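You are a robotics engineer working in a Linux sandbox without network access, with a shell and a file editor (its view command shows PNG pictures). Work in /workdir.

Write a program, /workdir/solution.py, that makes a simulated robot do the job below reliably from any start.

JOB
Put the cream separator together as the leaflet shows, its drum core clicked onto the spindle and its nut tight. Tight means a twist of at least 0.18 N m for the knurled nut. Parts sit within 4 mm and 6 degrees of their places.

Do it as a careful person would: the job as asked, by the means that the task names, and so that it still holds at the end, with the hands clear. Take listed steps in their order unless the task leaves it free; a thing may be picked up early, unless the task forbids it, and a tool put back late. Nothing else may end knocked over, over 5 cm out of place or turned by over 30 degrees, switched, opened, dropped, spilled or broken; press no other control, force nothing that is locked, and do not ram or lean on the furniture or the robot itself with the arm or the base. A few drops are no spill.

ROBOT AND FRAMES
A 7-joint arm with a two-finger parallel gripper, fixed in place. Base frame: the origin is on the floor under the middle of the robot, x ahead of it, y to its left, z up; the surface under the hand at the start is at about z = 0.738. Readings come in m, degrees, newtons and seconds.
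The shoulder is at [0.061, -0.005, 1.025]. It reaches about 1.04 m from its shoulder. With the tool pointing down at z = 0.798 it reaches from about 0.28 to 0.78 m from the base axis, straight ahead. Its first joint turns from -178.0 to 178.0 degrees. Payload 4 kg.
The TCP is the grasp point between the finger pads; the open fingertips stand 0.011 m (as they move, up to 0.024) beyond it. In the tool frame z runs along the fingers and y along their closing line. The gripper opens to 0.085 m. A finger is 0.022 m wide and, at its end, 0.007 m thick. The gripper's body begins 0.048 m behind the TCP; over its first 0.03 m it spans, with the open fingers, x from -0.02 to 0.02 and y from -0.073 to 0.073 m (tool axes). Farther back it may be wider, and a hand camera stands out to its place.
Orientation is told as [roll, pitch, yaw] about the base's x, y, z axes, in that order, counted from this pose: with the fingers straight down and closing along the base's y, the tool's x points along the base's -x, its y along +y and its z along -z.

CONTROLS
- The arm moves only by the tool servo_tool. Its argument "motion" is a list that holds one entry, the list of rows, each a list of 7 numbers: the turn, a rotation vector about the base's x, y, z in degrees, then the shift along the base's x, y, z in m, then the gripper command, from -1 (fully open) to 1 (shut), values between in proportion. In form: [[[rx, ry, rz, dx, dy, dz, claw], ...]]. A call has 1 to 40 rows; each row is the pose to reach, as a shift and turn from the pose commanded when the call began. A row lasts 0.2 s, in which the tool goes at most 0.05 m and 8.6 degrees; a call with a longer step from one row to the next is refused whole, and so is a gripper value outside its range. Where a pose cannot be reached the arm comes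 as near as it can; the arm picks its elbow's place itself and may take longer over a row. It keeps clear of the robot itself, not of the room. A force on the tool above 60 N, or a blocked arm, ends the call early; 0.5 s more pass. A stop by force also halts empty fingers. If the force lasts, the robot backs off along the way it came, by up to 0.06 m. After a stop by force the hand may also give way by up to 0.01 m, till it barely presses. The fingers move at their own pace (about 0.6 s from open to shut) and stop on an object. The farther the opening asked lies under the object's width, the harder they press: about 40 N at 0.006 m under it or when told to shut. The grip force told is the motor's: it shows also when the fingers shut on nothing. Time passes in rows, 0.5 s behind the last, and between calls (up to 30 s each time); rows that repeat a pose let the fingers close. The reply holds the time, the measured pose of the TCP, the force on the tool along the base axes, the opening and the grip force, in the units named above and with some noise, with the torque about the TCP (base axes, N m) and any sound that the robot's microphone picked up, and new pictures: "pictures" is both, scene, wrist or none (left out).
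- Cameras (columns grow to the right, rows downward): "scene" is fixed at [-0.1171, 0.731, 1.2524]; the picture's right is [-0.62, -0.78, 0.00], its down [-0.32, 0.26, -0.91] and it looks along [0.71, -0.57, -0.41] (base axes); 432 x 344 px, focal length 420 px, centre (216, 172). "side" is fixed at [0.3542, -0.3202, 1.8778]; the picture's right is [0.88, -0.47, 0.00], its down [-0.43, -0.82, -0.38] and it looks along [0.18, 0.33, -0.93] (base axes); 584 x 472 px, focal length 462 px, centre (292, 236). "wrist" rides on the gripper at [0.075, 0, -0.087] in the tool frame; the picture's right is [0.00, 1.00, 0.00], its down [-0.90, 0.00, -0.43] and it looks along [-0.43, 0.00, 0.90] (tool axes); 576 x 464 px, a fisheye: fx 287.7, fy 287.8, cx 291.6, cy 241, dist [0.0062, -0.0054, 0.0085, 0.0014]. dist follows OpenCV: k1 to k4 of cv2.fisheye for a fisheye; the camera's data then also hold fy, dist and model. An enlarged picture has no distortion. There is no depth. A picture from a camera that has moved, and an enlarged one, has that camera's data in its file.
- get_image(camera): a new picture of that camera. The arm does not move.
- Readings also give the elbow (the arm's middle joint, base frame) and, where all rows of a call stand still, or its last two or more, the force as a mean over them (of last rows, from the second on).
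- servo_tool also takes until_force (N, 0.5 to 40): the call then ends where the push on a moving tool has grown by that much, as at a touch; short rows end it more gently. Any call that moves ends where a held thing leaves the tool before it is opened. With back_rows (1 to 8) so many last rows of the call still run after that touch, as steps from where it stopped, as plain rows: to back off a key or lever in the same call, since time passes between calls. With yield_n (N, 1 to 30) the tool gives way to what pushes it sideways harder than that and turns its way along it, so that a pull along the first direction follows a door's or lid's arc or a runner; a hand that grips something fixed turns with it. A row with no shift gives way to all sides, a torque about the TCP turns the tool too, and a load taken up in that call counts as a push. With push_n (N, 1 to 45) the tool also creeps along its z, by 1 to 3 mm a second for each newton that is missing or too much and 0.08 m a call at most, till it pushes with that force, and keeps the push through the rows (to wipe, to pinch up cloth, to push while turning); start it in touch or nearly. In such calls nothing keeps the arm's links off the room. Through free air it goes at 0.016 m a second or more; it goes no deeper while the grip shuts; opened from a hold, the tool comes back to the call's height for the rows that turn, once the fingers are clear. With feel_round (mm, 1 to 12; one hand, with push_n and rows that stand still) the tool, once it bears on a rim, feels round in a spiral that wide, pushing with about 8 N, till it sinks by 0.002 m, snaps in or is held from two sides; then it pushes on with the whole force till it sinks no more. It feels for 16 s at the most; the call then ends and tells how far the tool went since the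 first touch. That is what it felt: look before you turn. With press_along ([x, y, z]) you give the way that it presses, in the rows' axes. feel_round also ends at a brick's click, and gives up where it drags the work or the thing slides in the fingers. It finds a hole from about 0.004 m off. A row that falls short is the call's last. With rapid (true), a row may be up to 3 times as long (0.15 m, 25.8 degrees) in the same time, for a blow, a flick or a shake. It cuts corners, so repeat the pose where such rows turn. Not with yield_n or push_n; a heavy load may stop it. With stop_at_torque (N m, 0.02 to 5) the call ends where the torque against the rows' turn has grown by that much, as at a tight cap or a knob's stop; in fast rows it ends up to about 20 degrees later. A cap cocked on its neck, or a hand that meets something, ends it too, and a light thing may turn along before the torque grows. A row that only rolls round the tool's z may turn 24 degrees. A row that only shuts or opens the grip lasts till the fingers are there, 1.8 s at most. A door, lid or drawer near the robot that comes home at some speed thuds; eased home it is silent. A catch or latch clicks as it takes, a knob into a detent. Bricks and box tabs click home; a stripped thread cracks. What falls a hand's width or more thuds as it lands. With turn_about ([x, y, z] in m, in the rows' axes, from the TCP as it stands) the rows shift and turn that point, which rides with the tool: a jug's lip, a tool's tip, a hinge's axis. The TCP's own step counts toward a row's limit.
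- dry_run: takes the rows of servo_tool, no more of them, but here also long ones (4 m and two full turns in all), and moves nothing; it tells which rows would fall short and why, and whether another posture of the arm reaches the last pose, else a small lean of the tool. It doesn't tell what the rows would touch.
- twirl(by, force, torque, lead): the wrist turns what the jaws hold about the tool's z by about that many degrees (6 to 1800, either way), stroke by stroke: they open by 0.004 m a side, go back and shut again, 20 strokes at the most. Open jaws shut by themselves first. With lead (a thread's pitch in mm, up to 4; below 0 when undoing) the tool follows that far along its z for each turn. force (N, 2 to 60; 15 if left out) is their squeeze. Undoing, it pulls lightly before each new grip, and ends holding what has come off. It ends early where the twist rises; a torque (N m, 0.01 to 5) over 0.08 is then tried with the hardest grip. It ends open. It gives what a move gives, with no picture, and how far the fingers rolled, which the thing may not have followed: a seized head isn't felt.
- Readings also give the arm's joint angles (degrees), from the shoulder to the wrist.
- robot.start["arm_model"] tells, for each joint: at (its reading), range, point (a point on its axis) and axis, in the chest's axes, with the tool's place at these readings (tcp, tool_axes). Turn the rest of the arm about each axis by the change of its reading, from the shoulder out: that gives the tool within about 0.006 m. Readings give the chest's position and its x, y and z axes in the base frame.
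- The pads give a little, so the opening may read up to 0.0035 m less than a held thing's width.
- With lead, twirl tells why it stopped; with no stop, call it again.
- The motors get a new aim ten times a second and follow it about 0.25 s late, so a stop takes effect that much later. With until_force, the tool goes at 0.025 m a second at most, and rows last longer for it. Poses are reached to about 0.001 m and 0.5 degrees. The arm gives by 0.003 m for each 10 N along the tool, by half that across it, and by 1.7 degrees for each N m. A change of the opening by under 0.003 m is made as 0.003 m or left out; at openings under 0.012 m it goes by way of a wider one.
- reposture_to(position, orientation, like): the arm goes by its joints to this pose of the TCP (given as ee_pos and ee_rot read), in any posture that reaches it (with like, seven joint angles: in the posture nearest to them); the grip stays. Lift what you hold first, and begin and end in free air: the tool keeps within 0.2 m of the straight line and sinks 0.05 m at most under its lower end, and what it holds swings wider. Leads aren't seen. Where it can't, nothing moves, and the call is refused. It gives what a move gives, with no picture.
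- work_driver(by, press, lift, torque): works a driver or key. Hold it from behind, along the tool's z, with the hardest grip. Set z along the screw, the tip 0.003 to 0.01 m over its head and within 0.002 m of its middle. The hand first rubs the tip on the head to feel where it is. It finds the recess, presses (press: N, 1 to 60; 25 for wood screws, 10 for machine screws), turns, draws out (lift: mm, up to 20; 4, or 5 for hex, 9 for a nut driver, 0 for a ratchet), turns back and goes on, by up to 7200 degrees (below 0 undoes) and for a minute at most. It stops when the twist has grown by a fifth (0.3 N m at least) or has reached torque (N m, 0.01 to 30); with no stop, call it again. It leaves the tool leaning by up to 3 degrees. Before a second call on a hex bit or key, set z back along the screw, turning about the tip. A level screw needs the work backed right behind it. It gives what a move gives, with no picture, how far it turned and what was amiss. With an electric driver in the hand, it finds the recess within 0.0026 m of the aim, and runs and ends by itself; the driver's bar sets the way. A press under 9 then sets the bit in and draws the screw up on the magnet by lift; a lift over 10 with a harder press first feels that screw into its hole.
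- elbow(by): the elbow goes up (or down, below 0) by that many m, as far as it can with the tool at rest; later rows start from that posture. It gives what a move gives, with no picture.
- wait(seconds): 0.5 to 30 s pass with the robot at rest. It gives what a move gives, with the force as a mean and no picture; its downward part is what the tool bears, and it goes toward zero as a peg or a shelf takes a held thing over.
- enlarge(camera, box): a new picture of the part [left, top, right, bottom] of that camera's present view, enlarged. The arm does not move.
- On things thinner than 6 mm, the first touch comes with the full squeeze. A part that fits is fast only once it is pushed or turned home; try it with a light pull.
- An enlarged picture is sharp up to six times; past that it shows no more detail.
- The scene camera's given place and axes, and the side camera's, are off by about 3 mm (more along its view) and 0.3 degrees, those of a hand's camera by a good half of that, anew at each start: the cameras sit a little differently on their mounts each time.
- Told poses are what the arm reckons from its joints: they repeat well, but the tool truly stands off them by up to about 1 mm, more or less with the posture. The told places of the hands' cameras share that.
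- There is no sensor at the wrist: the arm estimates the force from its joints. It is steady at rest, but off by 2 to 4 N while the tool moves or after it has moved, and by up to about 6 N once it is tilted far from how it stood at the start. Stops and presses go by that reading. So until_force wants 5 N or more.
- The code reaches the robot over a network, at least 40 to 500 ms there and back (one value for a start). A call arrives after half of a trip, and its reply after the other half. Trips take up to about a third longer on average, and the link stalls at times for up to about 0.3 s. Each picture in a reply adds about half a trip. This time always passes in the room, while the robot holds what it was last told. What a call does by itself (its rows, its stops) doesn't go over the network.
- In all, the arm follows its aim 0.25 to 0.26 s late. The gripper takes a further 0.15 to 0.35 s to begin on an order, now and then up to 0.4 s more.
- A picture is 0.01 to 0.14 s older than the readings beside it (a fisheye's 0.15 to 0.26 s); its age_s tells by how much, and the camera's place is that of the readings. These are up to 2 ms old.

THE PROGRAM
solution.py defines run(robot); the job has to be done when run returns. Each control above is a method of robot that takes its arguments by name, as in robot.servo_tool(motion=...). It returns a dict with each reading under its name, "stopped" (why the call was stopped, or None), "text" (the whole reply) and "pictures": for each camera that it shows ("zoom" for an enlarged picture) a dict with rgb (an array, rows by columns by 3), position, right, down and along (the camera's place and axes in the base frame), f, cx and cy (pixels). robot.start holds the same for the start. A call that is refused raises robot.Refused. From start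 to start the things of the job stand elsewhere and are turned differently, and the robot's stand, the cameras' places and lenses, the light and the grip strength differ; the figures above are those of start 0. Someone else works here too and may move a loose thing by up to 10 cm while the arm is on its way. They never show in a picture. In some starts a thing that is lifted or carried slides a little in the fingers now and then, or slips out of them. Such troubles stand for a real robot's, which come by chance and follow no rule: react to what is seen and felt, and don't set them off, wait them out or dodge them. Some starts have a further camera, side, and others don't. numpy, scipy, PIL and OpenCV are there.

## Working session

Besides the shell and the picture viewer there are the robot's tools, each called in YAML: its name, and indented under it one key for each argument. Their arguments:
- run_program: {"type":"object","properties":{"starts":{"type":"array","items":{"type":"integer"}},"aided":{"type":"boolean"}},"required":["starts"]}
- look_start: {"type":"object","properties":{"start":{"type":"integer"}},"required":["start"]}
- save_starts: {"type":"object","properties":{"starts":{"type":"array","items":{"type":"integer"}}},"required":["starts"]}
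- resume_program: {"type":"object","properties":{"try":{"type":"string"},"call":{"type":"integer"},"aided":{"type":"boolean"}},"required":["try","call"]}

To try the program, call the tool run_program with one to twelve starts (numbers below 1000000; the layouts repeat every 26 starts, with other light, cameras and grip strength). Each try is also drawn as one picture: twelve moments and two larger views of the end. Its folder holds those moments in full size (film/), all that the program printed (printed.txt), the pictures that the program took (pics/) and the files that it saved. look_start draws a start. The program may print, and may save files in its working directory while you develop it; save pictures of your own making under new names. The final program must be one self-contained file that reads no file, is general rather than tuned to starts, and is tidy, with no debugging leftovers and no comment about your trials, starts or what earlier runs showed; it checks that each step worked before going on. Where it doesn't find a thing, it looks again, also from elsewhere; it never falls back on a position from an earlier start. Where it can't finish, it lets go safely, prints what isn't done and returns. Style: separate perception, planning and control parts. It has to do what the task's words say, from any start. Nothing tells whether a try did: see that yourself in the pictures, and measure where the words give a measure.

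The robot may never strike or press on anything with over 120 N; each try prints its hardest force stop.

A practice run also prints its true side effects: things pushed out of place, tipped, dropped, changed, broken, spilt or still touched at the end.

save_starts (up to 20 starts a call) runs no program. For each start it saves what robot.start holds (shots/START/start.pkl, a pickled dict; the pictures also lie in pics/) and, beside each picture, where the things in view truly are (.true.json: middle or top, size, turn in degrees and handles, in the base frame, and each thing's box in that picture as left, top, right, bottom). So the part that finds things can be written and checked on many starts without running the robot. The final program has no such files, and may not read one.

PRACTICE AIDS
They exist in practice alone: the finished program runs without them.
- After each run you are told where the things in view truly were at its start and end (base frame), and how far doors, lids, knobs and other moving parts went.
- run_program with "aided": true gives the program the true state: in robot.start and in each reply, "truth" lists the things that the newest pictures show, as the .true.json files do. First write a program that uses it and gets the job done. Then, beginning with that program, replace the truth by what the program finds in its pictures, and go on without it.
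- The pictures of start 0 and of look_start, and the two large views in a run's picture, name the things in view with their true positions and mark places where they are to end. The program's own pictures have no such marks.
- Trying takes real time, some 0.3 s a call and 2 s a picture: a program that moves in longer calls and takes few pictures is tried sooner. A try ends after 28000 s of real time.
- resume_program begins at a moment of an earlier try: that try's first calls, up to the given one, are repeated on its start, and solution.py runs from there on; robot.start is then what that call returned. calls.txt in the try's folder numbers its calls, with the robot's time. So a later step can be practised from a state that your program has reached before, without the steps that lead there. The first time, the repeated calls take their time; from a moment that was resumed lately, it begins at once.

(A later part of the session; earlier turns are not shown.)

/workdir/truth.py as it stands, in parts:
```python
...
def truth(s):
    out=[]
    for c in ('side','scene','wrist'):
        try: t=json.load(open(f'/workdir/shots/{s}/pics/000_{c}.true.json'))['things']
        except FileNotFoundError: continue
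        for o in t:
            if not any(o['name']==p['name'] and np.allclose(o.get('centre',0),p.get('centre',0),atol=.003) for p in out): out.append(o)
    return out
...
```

```bash
cd /workdir && cat src/e_planning.py src/g_control.py src/z_debug.py dev/t_survey.py dev/lib.py dev/det.py dev/pads.py truth.py
```

```text
# ----------------------------------------------------------------------------------------------
# Planning
# ----------------------------------------------------------------------------------------------

UPPER_ARM, FOREARM, WRIST_TO_TCP = 0.421, 0.314, 0.31
FINGERS_DOWN = np.diag([1.0, -1.0, -1.0])


def hand_axes(heading, lean=0.0, roll=0.0):
    """Fingers down and the camera toward the heading; a lean points the fingers that way too."""
    return turn(Z, heading) @ turn(X, roll) @ turn(Y, -lean) @ FINGERS_DOWN


def arm_coordinates(hand):
    """Radius, bearing, height, twist of the wrist and tilt: the arm moves simply along these."""
    toward, tilt = bearing(hand.p), swing(-Z, hand.R[:, 2])
    twist = wrap(heading_of(tilt.T @ hand.R[:, 0]) - toward)
    return np.array([level_distance(hand.p, SHOULDER), toward, hand.p[2], twist,
                     *turn(Z, -toward) @ Rotation.from_matrix(tilt).as_rotvec()])


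def hand_at(coordinates):
    radius, toward, height, twist = coordinates[:4]
    tilt = Rotation.from_rotvec(turn(Z, toward) @ coordinates[4:]).as_matrix()
    return Pose(polar(radius, toward, height), tilt @ hand_axes(toward + twist))


def between(start, end, shares):
    """Hand poses on the way from start to end, never twisting through the wrist's stop."""
    a, b = arm_coordinates(start), arm_coordinates(end)
    return [hand_at(a + share * (b - a)) for share in shares]


def in_reach(hand, spare=0.015):
    """Whether the arm, with its elbow up, holds that pose with its joints clear of their stops."""
    wrist = hand.p - WRIST_TO_TCP * hand.R[:, 2] - SHOULDER
    stretch = np.linalg.norm(wrist)
    if not 0.27 < stretch < UPPER_ARM + FOREARM - spare or np.hypot(*wrist[:2]) < 0.15:
        return False
    hinge = unit(np.cross(wrist, Z))
    rise = np.arccos((UPPER_ARM ** 2 + stretch ** 2 - FOREARM ** 2) / (2 * UPPER_ARM * stretch))
    forearm = unit(wrist - UPPER_ARM * turn(hinge, np.degrees(rise)) @ unit(wrist))
    bend = angle_between(forearm, hand.R[:, 2])
    twist = angle_between(np.cross(hand.R[:, 2], forearm), hand.R[:, 1])
    return 8 < bend < 110 and twist < 160 and abs(arm_coordinates(hand)[3]) < 160


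def viewpoint(point, distance, heading, lean, slant):
    """The hand pose from which the camera sees a point, looking slant degrees along the heading."""
    axes = hand_axes(heading, lean)
    eye = point + distance * turn(Z, heading) @ turn(Y, -slant) @ Z
    return Pose(eye - axes @ CAMERA.p, axes)


# ----------------------------------------------------------------------------------------------
# Control
# ----------------------------------------------------------------------------------------------

TOLD_ZERO = np.diag([-1.0, 1.0, -1.0])
ROW_TIME, MOST_ROWS = 0.2, 40


class Setback(Exception):
    """A step didn't work out, and may be tried again."""


class Arm:
    """The arm and its gripper, with the newest readings."""

    def __init__(self, robot):
        self.robot = robot
        self.take(robot.start)
        self.aim = self.pose
        self.claw = -1.0

    def take(self, reply):
        self.reply = reply
        axes = Rotation.from_euler("xyz", reply["ee_rot"], degrees=True).as_matrix() @ TOLD_ZERO
        self.pose = Pose(reply["ee_pos"], axes)
        self.force = np.array(reply["contact_force"], float)
        self.opening = reply["gripper_width"]
        return reply

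    def follow(self, poses, **options):
        """Runs through the poses, one to a row. Tells why it stopped early, if it did."""
        for first in range(0, len(poses), MOST_ROWS):
            stretch = poses[first:first + MOST_ROWS]
            rows = [[*Rotation.from_matrix(pose.R @ self.aim.R.T).as_rotvec(degrees=True),
                     *(pose.p - self.aim.p), self.claw] for pose in stretch]
            reply = self.take(self.robot.servo_tool(motion=[np.array(rows).tolist()], **options))
            self.aim = stretch[-1]
            if reply["stopped"] or np.linalg.norm(self.aim.p - self.pose.p) > 0.02:
                self.aim = self.pose
                return reply["stopped"] or "fell short"
        return None

    def move(self, *stations, speed=0.2, rest=0):
        """Goes through free air by way of the stations, easing out of and into each."""
        poses = []
        for start, end in zip((self.aim, *stations), stations):
            way = between(start, end, np.linspace(0, 1, 11))
            rows = 10 * max(max(np.linalg.norm(b.p - a.p) / (speed * ROW_TIME),
                                Rotation.from_matrix(b.R @ a.R.T).magnitude() / np.radians(8))
                            for a, b in zip(way, way[1:]))
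            steps = np.ones(int(rows) + 1) if rows < 1 else np.r_[0.5, np.ones(int(rows)), 0.5]
            poses += between(start, end, np.cumsum(steps) / steps.sum())
        stopped = self.follow(poses + [stations[-1]] * rest)
        if stopped:
            raise Setback(f"the arm was stopped on its way ({stopped})")

    def grip(self, opening):
        self.claw = float(np.clip(1 - 2 * opening / FULL_OPENING, -1, 1))
        self.follow([self.aim])

    def unwind(self, hand):
        """Goes to that pose with the elbow up and the wrist in the middle of its range."""
        angles = Rotation.from_matrix(hand.R @ TOLD_ZERO).as_euler("xyz", degrees=True)
        self.take(self.robot.reposture_to(position=hand.p.tolist(), orientation=angles.tolist(),
                                          like=[bearing(hand.p), 10, 0, 90, 0, 60, 0]))
        self.aim = hand


class Eye:
    """Takes pictures with the hand camera."""

    def __init__(self, arm):
        self.arm = arm
        self.mount = Pose()
        self.lens = Lens(arm.robot.start["pictures"]["wrist"])

    def wide(self):
        picture = self.arm.robot.get_image(camera="wrist")["pictures"]["wrist"]
        return View(picture, self.arm.opening, self.mount)

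    def close(self, points, margin=8):
        """An enlarged picture that holds the points."""
        pixels = self.lens((self.arm.pose * CAMERA * self.mount).local(points))
        low, high = (np.clip(corner, 0, self.lens.size)
                     for corner in (pixels.min(0) - margin, pixels.max(0) + margin))
        half = np.maximum((high - low) / 2, 48)
        middle = np.clip((low + high) / 2, half, self.lens.size - half)
        box = np.r_[middle - half, middle + half].astype(int).tolist()
        picture = self.arm.robot.enlarge(camera="wrist", box=box)["pictures"]["zoom"]
        return View(picture, self.arm.opening, self.mount)


import pickle as _pk, time as _tm
LOG = []
_view_init = View.__init__
def _vi(self, picture, opening, mount):
    _view_init(self, picture, opening, mount)
    self.index = len(LOG)
    LOG.append(dict(picture, w=opening, mount=(mount.p, mount.R)))
View.__init__ = _vi
def run(robot):
    arm = Arm(robot); eye = Eye(arm)
    near = lambda b: Pose(polar(0.36, b, 1.04), hand_axes(b, 25))
    far = lambda b: Pose(polar(0.62, b, 1.04), hand_axes(b, 25))
    arm.unwind(near(40)); print(arm.reply['joint angles'])
    V = [eye.wide()]
    arm.move(near(10), rest=1); V.append(eye.wide())
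    h = spot_housing(V, 0.74); print(h.pose.p, h.match, bearing(h.pose.p), level_distance(h.pose.p, SHOULDER))
    b = bearing(h.pose.p)
    arm.move(near(b), rest=1); eye.close(h.points)
    for p in (near(b - 18), near(b - 42), far(b - 42), far(b - 20), far(b + 2), far(b + 24), near(b + 28)):
        arm.move(p, rest=1); V.append(eye.wide())
        if len(V) == 6: eye.close(arm.pose(np.array(list(itertools.product((-.011, .011), (-.05, .05), (-.01, .011))))))
    rim = h.pose(0.095 * Z); C = []
    for d, tw, lean, slant in ((0.26, -80, 35, 25), (0.18, -80, 5, 0), (0.17, 0, 25, 10), (0.29, 0, 25, 0), (0.18, 80, 5, 0), (0.26, 80, 35, 25)):
        p = viewpoint(rim, d, b + tw, lean, slant)
        print(in_reach(p), end=' ')
        if in_reach(p):
            arm.move(p, rest=1); C.append(eye.close(h.points[h.shape.points[:, 2] > 0.07]))
    m, h = calibrate(h, C)
    print(m.p * 1e3, Rotation.from_matrix(m.R).as_rotvec() * 1e3, h.pose.p, h.match)
    _pk.dump(LOG, open('log.pkl', 'wb'))
import glob,pickle,time
for _f in sorted(glob.glob('/workdir/src/[a-y]_*.py')): exec(compile(open(_f).read(),_f,'exec'))
from mont import mont
def mountpose(m): return Pose(np.array(m[:3])*1e-3,Rotation.from_rotvec(np.array(m[3:])*1e-3).as_matrix())
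def draw(view,things,others=(),scale=1):
    im=cv2.resize(view.rgb.astype(np.uint8),None,fx=scale,fy=scale,interpolation=cv2.INTER_CUBIC)
    for t in things:
        for tr in lay_over(t,[view],[o for o in others if o is not t]):
            for p,h in zip(tr.pixels,tr.hits()): cv2.circle(im,(int((p[0]+.5)*scale*8-4),int((p[1]+.5)*scale*8-4)),7,(0,255,0) if h else (255,0,255),-1,cv2.LINE_AA,3)
    return im
from lib import *
M0=mountpose([1.48,0.76,0.72,-0.78,-2.92,1.94])
L=pickle.load(open('../runs/006_start0/log.pkl','rb'))
t0=time.time()
h=spot_housing([View(p,.085,Pose()) for p in L[1:4]],.74); print(h.pose.p,h.match,time.time()-t0)
C=[View(p,.085,Pose()) for p in pickle.load(open('../runs/007_start0/log.pkl','rb')) if p['name']=='base'][::2]
m,h=calibrate(h,C); print(m.p*1e3,Rotation.from_matrix(m.R).as_rotvec()*1e3,h.pose.p,h.match,time.time()-t0)
V=[View(p,.085,m) for p in L]
h=face_housing(V,h); print(h.pose.yaw,h.match)
ch=Chart(V); known=[h]
for s,n in ((HOPPER,1),(MILK_SPOUT,1),(CREAM_SPOUT,1),(CHAMBER,1),(FLOAT,1),(HOOD,1),(CORE,1),(STAND,1),(DISC,3),(NUT,1),(STOPPER,1)):
    f=spot(s,ch,h.pose.p[2],known); known+=f[:n]
    print(s.name,[(np.round(t.pose.p[:2]*1e3).tolist(),round(t.pose.yaw),round(t.match,2)) for t in f[:n+2]],'%.1f'%(time.time()-t0))
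b=ch.bare(h.pose.p[2]); print(time.time()-t0)
im=ch.merged(h.pose.p[2],lambda v,at:View.sample(v.rgb,at),3).astype(np.uint8); im2=im.copy(); im2[b,1]=255
mont([im,im2],'../my/t.jpg',2,(424,600))
from lib import *
import sys; sys.path.append('..')
from truth import truth
from scipy.optimize import minimize

def pads(x):
    return Shape('pads',[Wire([((a[0],a[1]*s,a[2]),(b[0],b[1]*s,b[2])) for s in (-1,1) for a,b in [((11,x[0],-24),(11,x[0],5)),((x[1],43.5,10),(x[1],48.5,10)),((x[1],43.5,10),(x[1],48.5,10)),((-6,42.7,x[2]),(6,42.7,x[2])),((x[3],42.7,-20),(x[3],42.7,5)),((11,43.5,x[4]),(11,48.5,x[4]))]])])
D=[]
for s in (0,9,18,3,12,13):
    L=pickle.load(open(f'../runs/009_start{s}/log.pkl','rb')); v=View(L[7],.085,Pose()); v.clear[:]=1; D.append((s,v,L))
x=np.array([49.1,9.3,11,-11,-26.5])
for it in range(4):
    ims=[];G=[]
    for s,v,L in D:
        hand=v.camera*CAMERA.inverse()
        t=fit(Thing(pads(x),hand),[v],SHIFTS,np.c_[v.camera.R.T*[[5],[5],[10]],np.zeros((3,3))]*MM,spacing=.6*MM)
        tr=Trace(t,v); g=tr.gaps(1.2*MM); P=tr.points*1e3; sg=np.sign(P[:,1]); sl=tr.slopes[:,:3]@t.pose.R
        ms=[abs(abs(P[:,1])-x[0])<1e-6,abs(P[:,2]-10)<1e-6,abs(P[:,2]-x[2])<1e-6,abs(P[:,0]-x[3])<1e-6,abs(P[:,2]-x[4])<1e-6]
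        G.append([np.median((g/d)[m&np.isfinite(g)])*1e3 for m,d in zip(ms,(sl[:,1]*sg,sl[:,0],sl[:,2],sl[:,0],sl[:,2]))])
        if it==3: print(s,np.round(-(t.pose.p-hand.p)@v.camera.R*1e3,2),round(t.match,2),np.round(G[-1],2))
        ims.append(draw(v,[t])[170:400])
    x+=np.nanmedian(G,0)*[1,1,0,1,1]; print(x)
mont(ims[:2],'../my/t.jpg',2,(864,345))
import json,numpy as np
def truth(s):
    out=[]
    for c in ('side','scene','wrist'):
        try: t=json.load(open(f'/workdir/shots/{s}/pics/000_{c}.true.json'))['things']
        except FileNotFoundError: continue
        for o in t:
            if not any(o['name']==p['name'] and np.allclose(o.get('centre',0),p.get('centre',0),atol=.003) for p in out): out.append(o)
    return out
if __name__=='__main__':
    import collections
    D=collections.defaultdict(list)
    for s in range(26):
        T=truth(s)
        for o in T: D[o['name']].append(o)
        print(s,len(T),T[0]['foot_top_z'][0],end=' | ')
    print()
    for n,L in D.items():
        c=np.array([o['centre'] for o in L]); r=np.hypot(c[:,0],c[:,1]); a=np.degrees(np.arctan2(c[:,1],c[:,0]))
        print(n,len(L),'x',c[:,0].min(),c[:,0].max(),'y',c[:,1].min(),c[:,1].max(),'r %.2f %.2f'%(r.min(),r.max()),'a %.0f %.0f'%(a.min(),a.max()),set(tuple(o['size']) for o in L),set(o['tilt'] for o in L))
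```

View /workdir/start0/pics/000_scene.png

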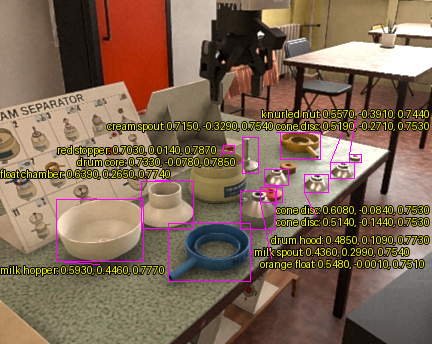

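View /workdir/start0/pics/000_side.png

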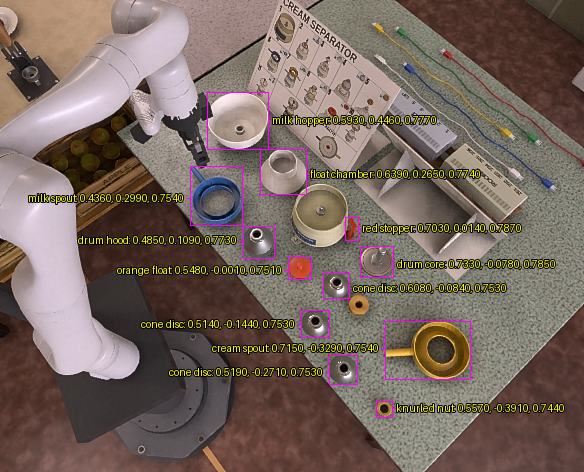

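```bash
cd /workdir && ls my runs && cat dev/mont.py && cat shots/0/pics/000_side.true.json | head -80 && python3 -c "
from truth import truth
for o in truth(0): print(o)"
```

```text
my:
leaf.png
leaf0.png
m_scene0.jpg
m_scene1.jpg
m_scene2.jpg
m_side0.jpg
m_side1.jpg
m_side2.jpg
m_wrist0.jpg
m_wrist1.jpg
m_wrist2.jpg
parts0.jpg
parts1.jpg
t.jpg
t2.jpg

runs:
003_start0
004_start0
005_start0
006_start0
007_start0
008_start0
008_start9
009_start0
009_start12
009_start13
009_start18
009_start3
009_start9
import cv2,numpy as np
def mont(ims,name,cols=4,size=None,rgb=True):
    if size is None: size=ims[0].shape[1::-1]
    ims=[cv2.resize(np.ascontiguousarray(i[:,:,::-1] if rgb else i),size,interpolation=cv2.INTER_AREA) for i in ims]
    while len(ims)%cols: ims.append(ims[0]*0)
    cv2.imwrite(name,np.vstack([np.hstack(ims[i:i+cols]) for i in range(0,len(ims),cols)]))
{"time_s": 0.0, "things": [{"name": "cone disc", "centre": [0.608, -0.084, 0.753], "size": [0.07, 0.066, 0.03], "yaw": -152.0, "tilt": 0, "foot_top_z": [0.738, 0.768], "box": [323, 273, 349, 298]}, {"name": "cone disc", "centre": [0.514, -0.144, 0.753], "size": [0.07, 0.066, 0.03], "yaw": -18.0, "tilt": 0, "foot_top_z": [0.738, 0.768], "box": [301, 310, 329, 337]}, {"name": "cone disc", "centre": [0.519, -0.271, 0.753], "size": [0.07, 0.066, 0.03], "yaw": 125.0, "tilt": 0, "foot_top_z": [0.738, 0.768], "box": [329, 355, 357, 384]}, {"name": "drum hood", "centre": [0.485, 0.109, 0.773], "size": [0.081, 0.081, 0.069], "yaw": 96.0, "tilt": 0, "foot_top_z": [0.738, 0.807], "box": [243, 226, 274, 258]}, {"name": "milk spout", "centre": [0.436, 0.299, 0.754], "size": [0.196, 0.133, 0.032], "yaw": 98.0, "tilt": 0, "foot_top_z": [0.738, 0.77], "box": [190, 166, 242, 225]}, {"name": "cream spout", "centre": [0.715, -0.329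, 0.754], "size": [0.196, 0.133, 0.032], "yaw": 155.0, "tilt": 0, "foot_top_z": [0.738, 0.77], "box": [385, 321, 470, 379]}, {"name": "float chamber", "centre": [0.639, 0.265, 0.774], "size": [0.133, 0.133, 0.072], "yaw": -76.0, "tilt": 0, "foot_top_z": [0.738, 0.81], "box": [260, 149, 306, 194]}, {"name": "orange float", "centre": [0.548, -0.001, 0.751], "size": [0.058, 0.058, 0.026], "yaw": -80.0, "tilt": 0, "foot_top_z": [0.738, 0.764], "box": [288, 257, 311, 279]}, {"name": "milk hopper", "centre": [0.593, 0.446, 0.777], "size": [0.172, 0.172, 0.078], "yaw": -77.0, "tilt": 0, "foot_top_z": [0.738, 0.816], "box": [207, 92, 268, 149]}, {"name": "red stopper", "centre": [0.703, 0.014, 0.787], "size": [0.032, 0.025, 0.098], "yaw": -92.0, "tilt": 0, "foot_top_z": [0.738, 0.836], "box": [345, 217, 358, 240]}, {"name": "drum core", "centre": [0.733, -0.078, 0.785], "size": [0.084, 0.08, 0.093], "yaw": -93.0, "tilt": 0, "foot_top_z": [0.738, 0.831], "box": [360, 246, 393, 277]}, {"name": "knurled nut", "centre": [0.557, -0.391, 0.744], "size": [0.035, 0.033, 0.012], "yaw": 144.0, "tilt": 0, "foot_top_z": [0.738, 0.75], "box": [376, 401, 392, 417]}]}{'name': 'cone disc', 'centre': [0.608, -0.084, 0.753], 'size': [0.07, 0.066, 0.03], 'yaw': -152.0, 'tilt': 0, 'foot_top_z': [0.738, 0.768], 'box': [323, 273, 349, 298]}
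{'name': 'cone disc', 'centre': [0.514, -0.144, 0.753], 'size': [0.07, 0.066, 0.03], 'yaw': -18.0, 'tilt': 0, 'foot_top_z': [0.738, 0.768], 'box': [301, 310, 329, 337]}
{'name': 'cone disc', 'centre': [0.519, -0.271, 0.753], 'size': [0.07, 0.066, 0.03], 'yaw': 125.0, 'tilt': 0, 'foot_top_z': [0.738, 0.768], 'box': [329, 355, 357, 384]}
{'name': 'drum hood', 'centre': [0.485, 0.109, 0.773], 'size': [0.081, 0.081, 0.069], 'yaw': 96.0, 'tilt': 0, 'foot_top_z': [0.738, 0.807], 'box': [243, 226, 274, 258]}
{'name': 'milk spout', 'centre': [0.436, 0.299, 0.754], 'size': [0.196, 0.133, 0.032], 'yaw': 98.0, 'tilt': 0, 'foot_top_z': [0.738, 0.77], 'box': [190, 166, 242, 225]}
{'name': 'cream spout', 'centre': [0.715, -0.329, 0.754], 'size': [0.196, 0.133, 0.032], 'yaw': 155.0, 'tilt': 0, 'foot_top_z': [0.738, 0.77], 'box': [385, 321, 470, 379]}
{'name': 'float chamber', 'centre': [0.639, 0.265, 0.774], 'size': [0.133, 0.133, 0.072], 'yaw': -76.0, 'tilt': 0, 'foot_top_z': [0.738, 0.81], 'box': [260, 149, 306, 194]}
{'name': 'orange float', 'centre': [0.548, -0.001, 0.751], 'size': [0.058, 0.058, 0.026], 'yaw': -80.0, 'tilt': 0, 'foot_top_z': [0.738, 0.764], 'box': [288, 257, 311, 279]}
{'name': 'milk hopper', 'centre': [0.593, 0.446, 0.777], 'size': [0.172, 0.172, 0.078], 'yaw': -77.0, 'tilt': 0, 'foot_top_z': [0.738, 0.816], 'box': [207, 92, 268, 149]}
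{'name': 'red stopper', 'centre': [0.703, 0.014, 0.787], 'size': [0.032, 0.025, 0.098], 'yaw': -92.0, 'tilt': 0, 'foot_top_z': [0.738, 0.836], 'box': [345, 217, 358, 240]}
{'name': 'drum core', 'centre': [0.733, -0.078, 0.785], 'size': [0.084, 0.08, 0.093], 'yaw': -93.0, 'tilt': 0, 'foot_top_z': [0.738, 0.831], 'box': [360, 246, 393, 277]}
{'name': 'knurled nut', 'centre': [0.557, -0.391, 0.744], 'size': [0.035, 0.033, 0.012], 'yaw': 144.0, 'tilt': 0, 'foot_top_z': [0.738, 0.75], 'box': [376, 401, 392, 417]}
```

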